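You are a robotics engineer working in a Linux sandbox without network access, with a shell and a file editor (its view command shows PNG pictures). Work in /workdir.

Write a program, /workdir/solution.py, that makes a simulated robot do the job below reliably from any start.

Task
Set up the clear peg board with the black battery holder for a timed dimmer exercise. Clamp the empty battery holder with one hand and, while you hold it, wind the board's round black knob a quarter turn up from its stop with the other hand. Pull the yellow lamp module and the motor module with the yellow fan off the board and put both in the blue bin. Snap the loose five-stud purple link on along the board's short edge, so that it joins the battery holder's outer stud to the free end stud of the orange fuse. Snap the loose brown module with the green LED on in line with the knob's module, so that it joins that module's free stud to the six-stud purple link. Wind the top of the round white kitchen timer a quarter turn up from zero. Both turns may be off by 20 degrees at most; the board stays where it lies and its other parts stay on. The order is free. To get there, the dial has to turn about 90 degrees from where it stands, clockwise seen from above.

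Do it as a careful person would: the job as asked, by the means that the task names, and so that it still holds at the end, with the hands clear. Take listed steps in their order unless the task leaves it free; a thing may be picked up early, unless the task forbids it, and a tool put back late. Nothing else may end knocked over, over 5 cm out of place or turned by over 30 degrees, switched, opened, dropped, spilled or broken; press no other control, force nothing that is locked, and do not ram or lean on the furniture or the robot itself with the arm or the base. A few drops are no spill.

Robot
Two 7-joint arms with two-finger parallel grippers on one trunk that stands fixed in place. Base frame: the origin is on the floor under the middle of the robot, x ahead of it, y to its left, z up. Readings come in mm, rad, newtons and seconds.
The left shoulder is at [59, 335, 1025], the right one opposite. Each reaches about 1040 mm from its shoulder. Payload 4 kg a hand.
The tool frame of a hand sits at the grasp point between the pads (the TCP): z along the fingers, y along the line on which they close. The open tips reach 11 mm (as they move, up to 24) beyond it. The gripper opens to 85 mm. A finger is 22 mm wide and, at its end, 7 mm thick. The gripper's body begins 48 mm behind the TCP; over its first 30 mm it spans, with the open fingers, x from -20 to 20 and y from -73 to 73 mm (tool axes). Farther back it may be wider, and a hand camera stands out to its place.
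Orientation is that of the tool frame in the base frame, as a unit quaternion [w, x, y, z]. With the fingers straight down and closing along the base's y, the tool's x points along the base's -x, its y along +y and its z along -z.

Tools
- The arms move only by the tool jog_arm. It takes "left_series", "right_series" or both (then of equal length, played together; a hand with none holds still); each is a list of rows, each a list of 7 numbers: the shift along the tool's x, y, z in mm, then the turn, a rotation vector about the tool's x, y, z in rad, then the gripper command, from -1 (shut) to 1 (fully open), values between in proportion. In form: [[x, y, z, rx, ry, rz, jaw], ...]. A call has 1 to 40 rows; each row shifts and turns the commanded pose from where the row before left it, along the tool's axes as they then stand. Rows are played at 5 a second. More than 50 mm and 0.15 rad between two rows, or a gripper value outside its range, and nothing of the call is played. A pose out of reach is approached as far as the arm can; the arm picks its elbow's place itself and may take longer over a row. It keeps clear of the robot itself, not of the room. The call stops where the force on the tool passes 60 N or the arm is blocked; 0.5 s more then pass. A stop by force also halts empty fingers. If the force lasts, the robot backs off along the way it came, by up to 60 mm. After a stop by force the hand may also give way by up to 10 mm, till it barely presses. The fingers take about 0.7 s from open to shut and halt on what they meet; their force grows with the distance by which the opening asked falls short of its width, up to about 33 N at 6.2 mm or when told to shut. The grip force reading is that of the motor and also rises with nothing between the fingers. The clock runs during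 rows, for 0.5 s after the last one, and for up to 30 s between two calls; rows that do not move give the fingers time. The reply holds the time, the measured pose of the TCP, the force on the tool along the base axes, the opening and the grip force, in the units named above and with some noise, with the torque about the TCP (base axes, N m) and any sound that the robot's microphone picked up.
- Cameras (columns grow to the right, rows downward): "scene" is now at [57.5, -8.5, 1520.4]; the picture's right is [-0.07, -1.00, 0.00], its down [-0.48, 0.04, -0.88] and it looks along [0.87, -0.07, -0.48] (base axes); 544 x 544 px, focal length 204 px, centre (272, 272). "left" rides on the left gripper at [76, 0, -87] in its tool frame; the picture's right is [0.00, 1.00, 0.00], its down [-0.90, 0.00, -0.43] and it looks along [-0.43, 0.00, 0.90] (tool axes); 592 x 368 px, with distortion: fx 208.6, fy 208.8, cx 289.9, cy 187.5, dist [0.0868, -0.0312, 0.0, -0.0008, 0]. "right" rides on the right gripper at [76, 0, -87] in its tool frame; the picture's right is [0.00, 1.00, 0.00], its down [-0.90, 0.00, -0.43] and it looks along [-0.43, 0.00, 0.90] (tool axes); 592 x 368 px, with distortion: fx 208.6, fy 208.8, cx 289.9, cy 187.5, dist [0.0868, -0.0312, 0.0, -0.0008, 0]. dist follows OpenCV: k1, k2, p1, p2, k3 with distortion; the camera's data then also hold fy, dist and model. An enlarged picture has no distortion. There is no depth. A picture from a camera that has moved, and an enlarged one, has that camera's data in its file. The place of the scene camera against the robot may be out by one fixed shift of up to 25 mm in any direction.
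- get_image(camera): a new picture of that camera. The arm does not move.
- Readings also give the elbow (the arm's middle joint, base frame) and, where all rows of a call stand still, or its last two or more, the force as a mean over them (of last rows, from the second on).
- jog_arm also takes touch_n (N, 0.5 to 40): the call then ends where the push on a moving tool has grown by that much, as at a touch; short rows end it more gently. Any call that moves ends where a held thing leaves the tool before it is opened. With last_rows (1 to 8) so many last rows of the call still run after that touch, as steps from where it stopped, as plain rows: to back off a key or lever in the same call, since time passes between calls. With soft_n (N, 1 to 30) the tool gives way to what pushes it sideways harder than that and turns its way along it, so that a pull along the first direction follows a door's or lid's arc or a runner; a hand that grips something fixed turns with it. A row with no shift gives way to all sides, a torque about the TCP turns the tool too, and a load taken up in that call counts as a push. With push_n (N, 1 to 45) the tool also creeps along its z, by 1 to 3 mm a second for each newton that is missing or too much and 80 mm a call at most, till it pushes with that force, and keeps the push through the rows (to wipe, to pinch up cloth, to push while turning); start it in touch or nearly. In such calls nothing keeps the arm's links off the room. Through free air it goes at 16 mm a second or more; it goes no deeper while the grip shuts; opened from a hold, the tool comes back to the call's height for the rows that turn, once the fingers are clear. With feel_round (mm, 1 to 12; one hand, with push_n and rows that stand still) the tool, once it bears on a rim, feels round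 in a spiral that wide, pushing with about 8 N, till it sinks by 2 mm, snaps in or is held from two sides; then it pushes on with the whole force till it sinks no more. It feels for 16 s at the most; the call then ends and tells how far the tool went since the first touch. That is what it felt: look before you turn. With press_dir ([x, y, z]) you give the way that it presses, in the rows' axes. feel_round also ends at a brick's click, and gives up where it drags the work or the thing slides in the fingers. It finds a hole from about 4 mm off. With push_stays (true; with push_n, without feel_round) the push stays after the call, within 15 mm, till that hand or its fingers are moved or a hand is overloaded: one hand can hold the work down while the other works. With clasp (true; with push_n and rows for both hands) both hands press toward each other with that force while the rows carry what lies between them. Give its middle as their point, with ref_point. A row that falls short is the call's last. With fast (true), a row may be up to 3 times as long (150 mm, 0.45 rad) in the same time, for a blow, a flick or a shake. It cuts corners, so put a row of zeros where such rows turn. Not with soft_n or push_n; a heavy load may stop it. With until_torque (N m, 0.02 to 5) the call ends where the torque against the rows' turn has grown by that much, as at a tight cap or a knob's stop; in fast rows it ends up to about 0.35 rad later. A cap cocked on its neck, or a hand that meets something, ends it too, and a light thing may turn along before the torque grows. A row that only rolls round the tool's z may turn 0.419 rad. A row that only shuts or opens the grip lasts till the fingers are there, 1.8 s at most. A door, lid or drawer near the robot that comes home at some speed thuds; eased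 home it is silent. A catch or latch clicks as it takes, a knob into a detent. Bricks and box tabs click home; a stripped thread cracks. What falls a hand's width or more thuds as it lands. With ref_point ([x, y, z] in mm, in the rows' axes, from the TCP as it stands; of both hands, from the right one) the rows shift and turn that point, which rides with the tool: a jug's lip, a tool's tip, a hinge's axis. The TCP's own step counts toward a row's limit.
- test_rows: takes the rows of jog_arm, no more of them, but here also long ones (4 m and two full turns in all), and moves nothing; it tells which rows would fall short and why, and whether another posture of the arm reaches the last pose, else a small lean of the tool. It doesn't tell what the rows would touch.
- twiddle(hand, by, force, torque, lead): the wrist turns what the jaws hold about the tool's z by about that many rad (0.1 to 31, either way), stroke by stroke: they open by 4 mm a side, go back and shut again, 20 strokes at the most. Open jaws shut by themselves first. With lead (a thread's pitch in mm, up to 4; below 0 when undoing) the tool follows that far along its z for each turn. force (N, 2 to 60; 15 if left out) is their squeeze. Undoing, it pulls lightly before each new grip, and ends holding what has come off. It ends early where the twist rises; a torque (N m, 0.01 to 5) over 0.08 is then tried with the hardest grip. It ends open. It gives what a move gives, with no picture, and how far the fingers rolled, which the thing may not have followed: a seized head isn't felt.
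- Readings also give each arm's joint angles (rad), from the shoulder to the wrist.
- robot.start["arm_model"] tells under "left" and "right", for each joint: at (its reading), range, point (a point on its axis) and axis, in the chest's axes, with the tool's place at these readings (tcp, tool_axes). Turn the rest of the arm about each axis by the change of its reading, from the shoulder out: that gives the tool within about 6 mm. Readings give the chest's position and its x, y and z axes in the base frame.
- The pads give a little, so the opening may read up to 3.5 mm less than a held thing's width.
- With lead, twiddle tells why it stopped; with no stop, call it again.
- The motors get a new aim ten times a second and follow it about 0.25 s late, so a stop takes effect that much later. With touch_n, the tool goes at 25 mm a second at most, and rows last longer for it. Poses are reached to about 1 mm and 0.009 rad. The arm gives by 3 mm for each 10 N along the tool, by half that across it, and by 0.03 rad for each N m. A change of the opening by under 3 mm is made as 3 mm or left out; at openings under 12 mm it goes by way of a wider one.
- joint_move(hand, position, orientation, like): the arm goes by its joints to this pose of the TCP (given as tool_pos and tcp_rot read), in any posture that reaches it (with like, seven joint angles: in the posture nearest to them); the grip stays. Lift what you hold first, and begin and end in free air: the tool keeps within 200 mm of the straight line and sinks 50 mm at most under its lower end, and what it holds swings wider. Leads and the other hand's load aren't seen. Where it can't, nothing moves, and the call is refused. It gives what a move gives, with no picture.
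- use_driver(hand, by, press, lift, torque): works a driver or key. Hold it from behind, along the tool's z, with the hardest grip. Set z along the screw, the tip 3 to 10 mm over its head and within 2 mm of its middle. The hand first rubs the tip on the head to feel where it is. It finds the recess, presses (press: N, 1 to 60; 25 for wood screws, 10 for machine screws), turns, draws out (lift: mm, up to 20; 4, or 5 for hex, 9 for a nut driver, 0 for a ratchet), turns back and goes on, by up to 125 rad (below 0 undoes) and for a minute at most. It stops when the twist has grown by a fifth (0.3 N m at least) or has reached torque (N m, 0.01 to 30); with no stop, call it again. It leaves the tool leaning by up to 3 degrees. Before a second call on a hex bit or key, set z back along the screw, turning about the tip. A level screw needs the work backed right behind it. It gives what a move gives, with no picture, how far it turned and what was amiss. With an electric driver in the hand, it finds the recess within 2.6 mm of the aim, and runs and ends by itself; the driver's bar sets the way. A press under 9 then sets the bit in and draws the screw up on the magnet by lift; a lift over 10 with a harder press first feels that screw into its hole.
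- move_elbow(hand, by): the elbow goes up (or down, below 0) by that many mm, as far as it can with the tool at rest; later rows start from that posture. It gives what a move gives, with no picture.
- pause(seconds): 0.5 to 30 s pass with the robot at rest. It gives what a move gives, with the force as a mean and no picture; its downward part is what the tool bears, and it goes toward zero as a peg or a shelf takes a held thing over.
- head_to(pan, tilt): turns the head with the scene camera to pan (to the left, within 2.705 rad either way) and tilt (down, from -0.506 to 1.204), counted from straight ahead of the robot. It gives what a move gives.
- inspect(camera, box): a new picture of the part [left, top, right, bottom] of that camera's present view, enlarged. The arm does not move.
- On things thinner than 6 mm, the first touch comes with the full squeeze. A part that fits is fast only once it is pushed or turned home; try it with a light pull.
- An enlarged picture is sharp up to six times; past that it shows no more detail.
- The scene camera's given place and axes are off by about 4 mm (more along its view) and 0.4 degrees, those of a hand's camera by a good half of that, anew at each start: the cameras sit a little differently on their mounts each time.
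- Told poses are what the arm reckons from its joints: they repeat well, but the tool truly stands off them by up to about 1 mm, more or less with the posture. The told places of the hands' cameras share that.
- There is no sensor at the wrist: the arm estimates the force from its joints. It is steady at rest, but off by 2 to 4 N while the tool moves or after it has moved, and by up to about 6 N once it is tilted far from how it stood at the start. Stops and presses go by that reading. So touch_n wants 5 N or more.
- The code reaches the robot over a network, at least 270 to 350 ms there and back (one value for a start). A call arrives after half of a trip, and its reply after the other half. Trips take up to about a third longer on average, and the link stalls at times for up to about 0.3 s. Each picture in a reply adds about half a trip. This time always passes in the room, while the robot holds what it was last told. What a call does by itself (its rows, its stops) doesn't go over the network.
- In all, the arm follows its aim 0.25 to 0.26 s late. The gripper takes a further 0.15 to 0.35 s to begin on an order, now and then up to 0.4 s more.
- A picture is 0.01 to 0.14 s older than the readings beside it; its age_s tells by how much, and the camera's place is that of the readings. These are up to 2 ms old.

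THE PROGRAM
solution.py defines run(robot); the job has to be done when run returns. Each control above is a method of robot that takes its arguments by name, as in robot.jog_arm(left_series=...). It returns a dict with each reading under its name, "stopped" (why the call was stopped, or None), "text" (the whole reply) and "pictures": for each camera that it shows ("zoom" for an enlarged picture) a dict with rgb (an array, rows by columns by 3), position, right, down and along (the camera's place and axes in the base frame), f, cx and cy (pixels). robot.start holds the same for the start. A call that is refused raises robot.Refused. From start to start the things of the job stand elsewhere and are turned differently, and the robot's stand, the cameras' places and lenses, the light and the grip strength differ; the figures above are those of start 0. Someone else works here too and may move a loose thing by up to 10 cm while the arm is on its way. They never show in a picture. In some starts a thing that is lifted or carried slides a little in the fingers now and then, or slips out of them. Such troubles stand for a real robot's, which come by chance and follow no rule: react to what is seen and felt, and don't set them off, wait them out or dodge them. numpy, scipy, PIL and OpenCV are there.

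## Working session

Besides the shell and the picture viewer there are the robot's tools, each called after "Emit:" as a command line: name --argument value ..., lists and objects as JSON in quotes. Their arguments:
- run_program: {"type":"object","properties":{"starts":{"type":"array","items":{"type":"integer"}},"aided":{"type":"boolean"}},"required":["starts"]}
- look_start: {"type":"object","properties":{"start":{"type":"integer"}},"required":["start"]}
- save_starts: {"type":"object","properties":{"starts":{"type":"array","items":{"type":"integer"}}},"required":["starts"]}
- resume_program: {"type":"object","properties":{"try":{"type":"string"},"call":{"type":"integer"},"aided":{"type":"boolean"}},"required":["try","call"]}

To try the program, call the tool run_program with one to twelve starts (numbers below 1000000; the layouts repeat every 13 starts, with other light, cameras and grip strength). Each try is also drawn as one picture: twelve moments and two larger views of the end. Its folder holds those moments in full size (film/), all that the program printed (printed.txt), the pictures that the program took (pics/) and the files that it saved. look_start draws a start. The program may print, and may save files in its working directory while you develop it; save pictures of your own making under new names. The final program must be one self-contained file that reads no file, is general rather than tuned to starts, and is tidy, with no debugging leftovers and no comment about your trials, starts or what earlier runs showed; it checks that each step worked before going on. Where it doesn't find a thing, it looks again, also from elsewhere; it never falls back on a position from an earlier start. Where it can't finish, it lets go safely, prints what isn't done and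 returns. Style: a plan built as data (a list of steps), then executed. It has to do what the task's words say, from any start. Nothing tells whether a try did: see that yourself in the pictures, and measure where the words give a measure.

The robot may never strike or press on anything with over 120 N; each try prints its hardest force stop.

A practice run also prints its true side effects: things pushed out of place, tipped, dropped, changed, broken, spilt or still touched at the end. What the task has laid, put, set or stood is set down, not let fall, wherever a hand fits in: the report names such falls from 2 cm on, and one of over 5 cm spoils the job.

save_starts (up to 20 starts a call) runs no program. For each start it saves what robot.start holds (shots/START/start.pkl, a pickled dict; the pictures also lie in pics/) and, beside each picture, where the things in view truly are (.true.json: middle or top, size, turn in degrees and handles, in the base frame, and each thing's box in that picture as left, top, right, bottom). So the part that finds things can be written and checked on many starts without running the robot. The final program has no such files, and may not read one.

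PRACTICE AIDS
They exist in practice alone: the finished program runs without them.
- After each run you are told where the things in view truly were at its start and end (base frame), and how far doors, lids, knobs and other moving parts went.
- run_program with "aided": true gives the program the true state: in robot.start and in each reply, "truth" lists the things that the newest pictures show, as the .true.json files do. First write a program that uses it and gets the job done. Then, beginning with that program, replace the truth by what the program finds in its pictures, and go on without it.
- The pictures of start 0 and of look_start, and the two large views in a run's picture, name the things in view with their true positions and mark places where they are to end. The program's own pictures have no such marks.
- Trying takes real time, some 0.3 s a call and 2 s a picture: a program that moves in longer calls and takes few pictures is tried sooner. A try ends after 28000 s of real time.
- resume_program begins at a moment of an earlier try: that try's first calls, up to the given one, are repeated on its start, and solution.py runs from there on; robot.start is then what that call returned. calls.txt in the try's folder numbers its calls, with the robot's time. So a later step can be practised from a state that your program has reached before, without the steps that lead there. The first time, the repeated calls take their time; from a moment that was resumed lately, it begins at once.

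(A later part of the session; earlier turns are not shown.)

```bash
cd /workdir/runs; f(){ awk -v a=$2 -v b=$3 '$2>=a && $2<=b' 071_start$1/log.txt | grep -v "WAY_INTO\|SURVEY" | cut -c1-${4:-200}; }; echo == 4004; f 4004 500 612; echo == 4006; f 4006 538 622
```

```text
== 4004
189 501.0   jog l n=6  p=[668.7 278.7 950. ] F=[0.  0.5 0.2] w=13.2 g=34 q7=1.25 sw=0.48  
190 502.5   jog l n=3  p=[668.6 279.5 976.2] F=[ 0.  -0.7 -0.8] w=13.2 g=35 q7=1.27 sw=0.49  
191 505.5   jog l n=10  p=[628.5 221.9 998.8] F=[ 1.8 -0.5  0.5] w=13.2 g=35 q7=0.17 sw=0.28  
191 505.5 INJECT five-stud link at [627.7 222.2 972.5]
192 507.0   jog l n=2  p=[628.6 222.  998.5] F=[ 1.7 -0.8  0.6] w=17.1 g=0 q7=0.17 sw=0.28  
193 508.6   jog l n=2  p=[628.6 222.  998.5] F=[ 1.7 -0.6  0.5] w=0.0 g=27 q7=0.17 sw=0.28  
194 509.7   jog l n=1  p=[628.6 222.  998.6] F=[ 1.7 -0.6  0.6] w=0.0 g=27 q7=0.17 sw=0.28  
194 509.7 PRINT snap on the five-stud link: the five-stud link slipped out of the fingers
195 514.3   jog l n=17  p=[ 300.7  472.2 1179.9] F=[ 0.8 -1.1  1.5] w=0.0 g=27 q7=0.55 sw=0.01  
209 531.6   jog l n=17  p=[ 648.5  257.2 1066.2] F=[ 1.2 -0.4  0.8] w=85.1 g=0 q7=-1.26 sw=0.16  
211 536.5   jog l n=17  p=[ 585.9  215.7 1071. ] F=[ 0.6  0.8 -0.1] w=85.1 g=0 q7=-0.10 sw=0.17  
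213 541.4   jog l n=17  p=[ 625.7  151.5 1066.2] F=[0.1 0.2 0.2] w=85.1 g=0 q7=1.13 sw=0.43  
214 541.4 FIT_POSE (4, 1.41, array([627.2, 206.6, 899.6,  67.5]), array([622.6, 203.4, 918.8]), 168, -119, ([625.0, 204.0, 913.0], -120.0, 171))
215 548.6   jog l n=18  p=[ 300.7  470.6 1182.1] F=[ 1.5 -0.4 -0.8] w=85.1 g=0 q7=0.53 sw=0.02  
222 564.6   jog l n=30  p=[572.5 232.9 987.4] F=[-1.3  0.5 -1. ] w=26.9 g=0 q7=-2.20 sw=0.15  
223 568.4   jog l n=14 {'touch_n': 8.0} p=[611.6 210.7 935.6] F=[ 0.3  1.2 -1.9] w=26.9 g=0 q7=-2.20 sw=0.20  
224 570.2   jog l n=2  p=[611.7 210.7 935.5] F=[ 0.4  1.5 -1.9] w=13.2 g=35 q7=-2.20 sw=0.20  
225 572.4   jog l n=6  p=[611.7 210.8 961. ] F=[ 0.  -1.1 -2.7] w=13.2 g=35 q7=-2.24 sw=0.16  
226 574.4   jog l n=5  p=[572.4 232.7 988.2] F=[-1.  -1.  -2.5] w=13.2 g=34 q7=-2.18 sw=0.13  
227 581.8   jog l n=30  p=[633.  340.9 987.5] F=[-1.8  0.5  0. ] w=13.2 g=35 q7=0.39 sw=1.20  
228 585.5   jog l n=14  p=[660.4 389.5 974.2] F=[-2.7  1.5  2.3] w=13.2 g=35 q7=1.61 sw=1.60  
229 589.3   jog l n=14 {'touch_n': 5.0} p=[660.5 320.4 971.5] F=[-2.   0.   1.7] w=13.2 g=34 q7=1.56 sw=1.63  
230 591.0   jog l n=4 {'touch_n': 5.0} p=[660.6 320.8 961.4] F=[-4.2  0.5  3.7] w=13.2 g=35 q7=1.58 sw=1.63  
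230 591.0 RELEASE five-stud link [660.5 299.9 957.9] err [ 50.6 104.   46.1]
231 592.5   jog l n=2  p=[660.5 320.9 960.1] F=[-2.7  0.7  2.2] w=22.1 g=0 q7=1.58 sw=1.63  
232 594.6   jog l n=6  p=[661.  389.2 975.2] F=[-2.3 -0.3  1.1] w=22.1 g=0 q7=1.61 sw=1.61  
233 601.4   jog l n=29  p=[ 299.7  470.3 1179.9] F=[ 1.3 -1.3  0.6] w=22.1 g=0 q7=0.26 sw=0.37  ['heard: thud, thud']
234 607.5   joi l n=0  p=[ 300.   470.4 1180. ] F=[ 1.1 -1.4  0.3] w=22.1 g=0 q7=0.54 sw=0.01  
== 4006
222 538.5   jog r n=3  p=[ 469.3 -204.7  977.3] F=[0.  0.6 0. ] w=22.8 g=34 q7=1.20 sw=0.09  
223 539.7   jog r n=1  p=[ 468.9 -204.4  976.6] F=[ 0.   0.6 -0.1] w=22.8 g=35 q7=1.20 sw=0.09  
223 539.7 INJECT LED module at [ 472.7 -203.3  949.1]
224 541.1   jog r n=2  p=[ 468.9 -204.4  976.6] F=[0.  0.6 0. ] w=26.4 g=0 q7=1.20 sw=0.09  
225 542.9   jog r n=2  p=[ 468.9 -204.4  976.6] F=[0.  0.6 0. ] w=0.0 g=25 q7=1.20 sw=0.09  
226 543.9   jog r n=1  p=[ 468.9 -204.4  976.6] F=[0.1 0.5 0. ] w=0.0 g=25 q7=1.20 sw=0.09  
226 543.9 PRINT snap on the LED module: the LED module slipped out of the fingers
227 548.6   jog r n=19  p=[ 300.2 -469.8 1180.6] F=[-1.3  1.2  1.4] w=0.0 g=25 q7=0.51 sw=0.05  
241 563.3   jog r n=14  p=[ 536.4 -248.9 1064.6] F=[-1.3  1.1  0.8] w=84.8 g=0 q7=-1.05 sw=-0.03  
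243 568.0   jog r n=17  p=[ 471.1 -210.2 1070.8] F=[ 0.7 -0.3  0.6] w=84.8 g=0 q7=-0.02 sw=0.05  
245 572.8   jog r n=17  p=[ 505.7 -144.  1066.6] F=[0.7 0.6 0.9] w=84.8 g=0 q7=0.96 sw=0.25  
246 572.8 FIT_POSE (4, 0.68, array([ 511.3, -198.7,  899.3,   19.5]), array([ 510.1, -200.9,  910.9]), 152, -158, ([513.0, -199.0, 905.0], -157.0, 166))
247 581.5   jog r n=18  p=[ 299.5 -469.8 1180.3] F=[0.2 2.5 0. ] w=84.8 g=0 q7=0.51 sw=0.05  
254 598.9   jog l n=25  p=[ 475.2 -123.   981.3] F=[ 1.6 -1.   1.5] w=36.8 g=0 q7=-2.31 sw=0.18  
255 602.8   jog l n=15 {'touch_n': 8.0} p=[ 495.8 -162.1  926.6] F=[3.3 0.9 1.6] w=36.8 g=0 q7=-2.32 sw=0.19  
256 604.4   jog l n=2  p=[ 495.8 -161.9  926.7] F=[3.2 0.9 1.6] w=22.8 g=34 q7=-2.32 sw=0.19  
257 606.4   jog l n=6  p=[ 496.3 -161.6  951. ] F=[ 1.  -0.7  0.7] w=22.8 g=34 q7=-2.34 sw=0.17  
258 608.2   jog l n=5  p=[ 475.  -122.7  982.1] F=[ 2.4 -0.1  1. ] w=22.8 g=35 q7=-2.33 sw=0.18  
259 613.0   jog l n=28  p=[ 406.2 -151.8  986.8] F=[ 2.1 -1.7 -0.3] w=22.8 g=35 q7=-2.85 sw=-0.48  ["left hand out of reach, approached as far as the arm can: row 16 (row 16: the arm would meet the ro
259 613.0 PRINT snap on the LED module: the left arm fell short
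260 619.0   jog l n=30  p=[ 356.6  138.3 1076.8] F=[ 2.3 -1.8  0.2] w=22.8 g=34 q7=-3.06 sw=-1.12  ["left hand out of reach, approached as far as the arm can: row 25 (row 25: the arm would meet the ro
260 619.0 PRINT snap on the LED module: the left arm fell short
261 620.5   jog l n=28  p=[ 356.6  138.1 1076.7] F=[ 2.6 -2.   0.6] w=22.8 g=34 q7=-3.06 sw=-1.12  ["left hand out of reach, approached as far as the arm can: row 2 (row 2: the arm would meet the robo
261 620.5 PRINT snap on the LED module: the left arm fell short
262 621.8   jog l n=28  p=[ 356.6  138.1 1076.7] F=[ 2.3 -2.2  0.5] w=22.8 g=35 q7=-3.06 sw=-1.12  ["left hand out of reach, approached as far as the arm can: row 2 (row 2: the arm would meet the robo
262 621.8 PRINT snap on the LED module: the left arm fell short
262 621.8 == take the hands clear 
```

```bash
cd /workdir/runs; f(){ awk -v a=$2 -v b=$3 '$2>=a && $2<=b' 071_start$1/log.txt | grep -v "WAY_INTO\|SURVEY" | grep "FIT_\|INJ\|PRINT\|RELEASE\|touch_n\|n=2 \|left the" | cut -c1-${4:-185}; }; echo == 4005; f 4005 657 1000; echo == 4009; f 4009 148 400 | grep -v jog; grep "row 16" 071_start4006/log.txt | cut -c100-700
```

```text
== 4005
275 658.4 INJECT LED module at [588.9   8.  971. ]
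276 660.4   jog l n=2  p=[589.3   7.9 995.9] F=[-1.  -1.2  2. ] w=25.9 g=0 q7=-0.13 sw=0.21  
277 662.3   jog l n=2  p=[589.3   7.9 996. ] F=[-0.9 -1.1  2. ] w=0.0 g=27 q7=-0.13 sw=0.21  
278 663.4 PRINT snap on the LED module: the LED module slipped out of the fingers
298 694.8 FIT_POSE (4, 0.68, array([608.3,   3.4, 900. ,  39. ]), array([593.4,   8.9, 910.9]), 14, 29, ([594.0, 8.0, 917.0], 29.0, 15))
308 727.5   jog l n=14 {'touch_n': 8.0} p=[600.6  -2.2 935.6] F=[ 1.2 -0.2  2.8] w=36.5 g=0 q7=0.37 sw=0.39  
309 729.2   jog l n=2  p=[600.6  -2.2 935.8] F=[0.4 0.2 3. ] w=22.7 g=35 q7=0.37 sw=0.39  
312 736.2   jog l n=11  p=[ 520.  -115.4  991.4] F=[0.5 0.  1.6] w=0.0 g=26 q7=-0.81 sw=0.27 11 (left hand): the held thing left the tool; the commanded  
312 736.2 PRINT snap on the LED module: the LED module slipped out of the fingers
332 768.0 FIT_POSE (4, 0.42, array([ 514. , -125.9,  900. ,   79.5]), array([ 511.1, -128.2,  911.1]), 89, 116, ([511.0, -122.0, 911.0], -107.0, 90))
341 805.2   jog r n=15 {'touch_n': 8.0} p=[ 519.3 -122.3  929.7] F=[ 1.7  0.2 -1.2] w=22.1 g=0 q7=-0.39 sw=0.10  
342 807.1   jog r n=2  p=[ 519.4 -122.4  928.7] F=[ 0.9 -0.3  0.1] w=3.8 g=32 q7=-0.40 sw=0.11  
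344 810.7   jog r n=5  p=[ 537.  -122.6  986.3] F=[-0.8  0.2 -3.4] w=0.0 g=28 q7=-0.40 sw=0.11 4 (right hand): the held thing left the tool; the commanded  
344 810.7 PRINT snap on the LED module: the LED module slipped out of the fingers
364 841.5 FIT_POSE (4, 0.4, array([ 520.5, -124.1,  900. ,   78. ]), array([ 517.8, -127. ,  911.5]), 90, -154, ([518.0, -120.0, 911.0], -91.0, 90))
382 874.3 FIT_POSE (4, 0.4, array([ 519. , -121.1,  900. ,   78. ]), array([ 517.8, -126.9,  911.9]), 91, -122, ([518.0, -120.0, 911.0], -91.0, 90))
400 907.1 FIT_POSE (4, 0.38, array([ 520.5, -128.6,  900. ,   78. ]), array([ 518.3, -127. ,  911.2]), 90, -150, ([518.0, -120.0, 911.0], -91.0, 90))
411 939.2 FIT_POSE (4, 0.39, array([ 519. , -118.1,  900. ,   82.5]), array([ 518.1, -127. ,  911.1]), 91, -147, ([518.0, -120.0, 911.0], -91.0, 90))
419 961.5 FIT_POSE (4, 0.37, array([ 516. , -127.1,  900. ,   78. ]), array([ 518.1, -126.9,  911.8]), 91, -124, ([518.0, -120.0, 911.0], -91.0, 90))
430 993.1 FIT_POSE (4, 0.38, array([ 517.5, -122.6,  900. ,   88.5]), array([ 518. , -126.9,  911.7]), 90, -84, ([518.0, -120.0, 911.0], -91.0, 90))
== 4009
 60 148.8 INJECT lamp module at [ 672.8  157.  1039.8]
 63 153.7 PRINT put the lamp module in the blue bin: the lamp module slipped out of the fingers
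 83 182.0 FIT_POSE (4, 0.36, array([569.7, 195.3, 899.3,  84. ]), array([564. , 204.5, 931.8]), 139, 65, ([554.0, 202.0, 919.0], 44.0, 147))
101 211.8 FIT_POSE (4, 0.35, array([574.2, 192.3, 899.3,  79.5]), array([562.7, 205.1, 932.6]), 143, 49, ([554.0, 202.0, 919.0], 44.0, 147))
123 252.0 FIT_POSE (4, 0.32, array([577.2, 193.8, 899.3,  78. ]), array([564. , 204.8, 931.6]), 137, 67, ([554.0, 202.0, 919.0], 44.0, 147))
133 278.3 FIT_POSE (4, 0.28, array([584.7, 180.3, 899.3,  45. ]), array([561.6, 202.5, 935. ]), 156, -124, ([554.0, 202.0, 919.0], 44.0, 147))
143 305.0 FIT_POSE (4, 0.32, array([563.7, 190.8, 899.3,  60. ]), array([563.8, 203.8, 933.2]), 144, 61, ([554.0, 202.0, 919.0], 44.0, 147))
153 333.6 FIT_POSE (4, -0.46, array([599.7, -83.7, 899.3,  96. ]), array([574.1, -26.6, 967.9]), 120, 121, ([554.0, 202.0, 919.0], 44.0, 147))
169 373.2 FIT_POSE (4, 0.36, array([575.7, 192.3, 899.3,  73.5]), array([562.8, 205.1, 932.5]), 143, 50, ([554.0, 202.0, 919.0], 44.0, 147))
["left hand out of reach, approached as far as the arm can: row 16 (row 16: the arm would meet the robot's body; short by 5.0 mm and 0.087 rad)"]
```

```bash
cd /workdir/runs; f(){ awk -v a=$2 -v b=$3 '$2>=a && $2<=b' 071_start$1/log.txt | grep -v "WAY_INTO\|SURVEY" | grep "FIT_\|INJ\|PRINT\|RELEASE\|touch_n\|n=2 \|left the" | cut -c1-${4:-185}; }; echo == 4015; f 4015 140 430 | grep -v "n=2 "; f 4015 800 1020
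```

```text
== 4015
 59 145.3 INJECT lamp module at [592.6 138.2 959.1]
 62 149.7 PRINT put the lamp module in the blue bin: the lamp module slipped out of the fingers
 82 178.6 FIT_POSE (4, 0.42, array([621.8, 119.2, 899.5, 123. ]), array([594.3, 124.8, 919.3]), 105, 81, ([594.0, 109.0, 913.0], 84.0, 104))
 84 197.3   jog l n=15 {'touch_n': 8.0} p=[592.3 106.1 951.4] F=[ 0.5 -0.4  2.1] w=27.9 g=0 q7=1.20 sw=0.17 15 (left hand): the force on the tool changed by as much as  
 85 199.1 PRINT put the lamp module in the blue bin: the left hand met something on its way in
105 227.0 FIT_POSE (4, 0.43, array([621.8, 119.2, 899.5, 123. ]), array([594.4, 124.8, 919. ]), 105, 86, ([594.0, 109.0, 913.0], 84.0, 104))
107 243.8   jog l n=15 {'touch_n': 8.0} p=[593.2 106.5 951.6] F=[-0.6 -1.2  1. ] w=28.5 g=0 q7=1.16 sw=0.21 15 (left hand): the force on the tool changed by as much as  
108 245.7 PRINT put the lamp module in the blue bin: the left hand met something on its way in
138 283.1 FIT_POSE (4, 0.42, array([626.3, 123.7, 899.5, 123. ]), array([594.4, 124.9, 919.1]), 106, 82, ([594.0, 109.0, 913.0], 84.0, 104))
140 305.1   jog l n=15 {'touch_n': 8.0} p=[592.8 106.8 951.6] F=[-1.1  0.   2.2] w=28.8 g=0 q7=1.12 sw=0.27 15 (left hand): the force on the tool changed by as much as  
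141 306.9 PRINT put the lamp module in the blue bin: the left hand met something on its way in
171 344.6 FIT_POSE (4, 0.41, array([624.8, 122.2, 899.5, 123. ]), array([594.6, 124.7, 918.9]), 105, 88, ([594.0, 109.0, 913.0], 84.0, 104))
189 376.4 FIT_POSE (4, -0.13, array([812.3, 185.2, 899.5,  84. ]), array([806.3, 172.2, 944. ]), 135, -79, ([594.0, 109.0, 913.0], 84.0, 104))
200 406.6 FIT_POSE (4, 0.44, array([602.3, 116.2, 899.5,  90. ]), array([594.7, 125.1, 918.6]), 105, 82, ([594.0, 109.0, 913.0], 84.0, 104))
202 423.9   jog l n=15 {'touch_n': 8.0} p=[593.9 107.  951.8] F=[-0.8 -1.3  1.6] w=27.9 g=0 q7=1.03 sw=0.44 15 (left hand): the force on the tool changed by as much as  
203 425.7 PRINT put the lamp module in the blue bin: the left hand met something on its way in
378 803.6 INJECT LED module at [518.  -11.3 976. ]
379 805.2   jog l n=2  p=[ 518.9  -11.4 1001.7] F=[ 0.4 -1.4 -0.2] w=26.4 g=0 q7=-0.38 sw=0.22  
380 807.0   jog l n=2  p=[ 518.9  -11.4 1001.8] F=[ 0.4 -1.4 -0.2] w=0.0 g=22 q7=-0.38 sw=0.22  
381 808.0 PRINT snap on the LED module: the LED module slipped out of the fingers
401 837.7 FIT_POSE (4, 0.93, array([526.7,  -5.4, 899.5,  67.5]), array([522.8,  -5.6, 903.7]), 10, 68, ([523.0, -6.0, 911.0], 68.0, 4))
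410 868.5   jog l n=15 {'touch_n': 8.0} p=[542.  -10.9 934. ] F=[-0.7 -0.7  2.1] w=36.0 g=0 q7=-0.58 sw=0.19  
411 870.3   jog l n=2  p=[542.  -11.  934.5] F=[-0.6 -0.6  2.6] w=22.3 g=29 q7=-0.58 sw=0.19  
413 874.2   jog l n=5  p=[ 519.4   -2.3 1001.3] F=[-0.6 -0.6  0.2] w=0.0 g=24 q7=-0.53 sw=0.19 5 (left hand): the held thing left the tool; the commanded p 
413 874.2 PRINT snap on the LED module: the LED module slipped out of the fingers
433 903.3 FIT_POSE (4, 0.61, array([507.4,  -0.8, 899.5,  72. ]), array([507.4,   0.5, 915.3]), 153, 79, ([506.0, -4.0, 910.0], -103.0, 163))
442 929.0   jog l n=14 {'touch_n': 8.0} p=[539.8  -6.7 933.7] F=[ 0.3 -1.8  0.4] w=36.9 g=0 q7=-0.41 sw=0.20  
443 931.3   jog l n=2  p=[540.4  -7.4 939.1] F=[ 0.2 -2.1  1.3] w=0.0 g=25 q7=-0.41 sw=0.20 2 (left hand): the held thing left the tool; the commanded p 
445 934.7   jog l n=2  p=[540.   -7.4 939.5] F=[-0.2 -2.7  0.7] w=36.9 g=0 q7=-0.41 sw=0.20  
446 936.8 PRINT snap on the LED module: the fingers did not close on the LED module
466 966.9 FIT_POSE (4, 0.53, array([510.4,  18.7, 899.5,  81. ]), array([510.5,  18.1, 910.7]), 155, -97, ([509.0, 20.0, 910.0], -97.0, 164))
473 975.1 PRINT snap on the LED module: no hand can get at the LED module
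492 1009.5 FIT_POSE (4, 0.53, array([510.4,  18.7, 899.5,  81. ]), array([510.5,  18. , 910.5]), 153, -97, ([509.0, 20.0, 910.0], -97.0, 164))
499 1018.2 PRINT snap on the LED module: no hand can get at the LED module
```

```bash
cd /workdir/dev && ls && wc -l *.py && cat mk.sh && ./mk.sh && wc -l ../solution.py
```

```text
a_head.py
b_arm.py
base.py
binopt.py
c_vision.py
d_bench.py
dbg_collect.py
ds.py
e_job.py
kin0.py
layouts.py
mk.sh
mont.py
mounts.pkl
old_motion.py
p0_models.py
p1_motion.py
p2_vision.py
rect.py
vt.py
x_clamp.py
y_a.py
y_drop.py
y_drop2.py
y_elbow.py
y_exp.py
y_knob.py
y_lamp.py
y_move.py
y_slip.py
z_debug.py
   280 a_head.py
   241 b_arm.py
   105 base.py
    57 binopt.py
   323 c_vision.py
   346 d_bench.py
    49 dbg_collect.py
    26 ds.py
   618 e_job.py
    26 kin0.py
     4 layouts.py
    12 mont.py
   244 old_motion.py
    19 p0_models.py
   244 p1_motion.py
   224 p2_vision.py
    29 rect.py
     7 vt.py
    31 x_clamp.py
     2 y_a.py
    30 y_drop.py
    31 y_drop2.py
    16 y_elbow.py
    20 y_exp.py
     1 y_knob.py
     9 y_lamp.py
    20 y_move.py
    21 y_slip.py
    72 z_debug.py
  3107 total
#!/bin/sh
cd /workdir/dev; cat a_head.py b_arm.py c_vision.py d_bench.py e_job.py "$@" > ../solution.py; python3 -m pyflakes ../solution.py 2>/dev/null; python3 -c "import ast;ast.parse(open('../solution.py').read())"; wc -l ../solution.py
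1808 ../solution.py
1808 ../solution.py
```

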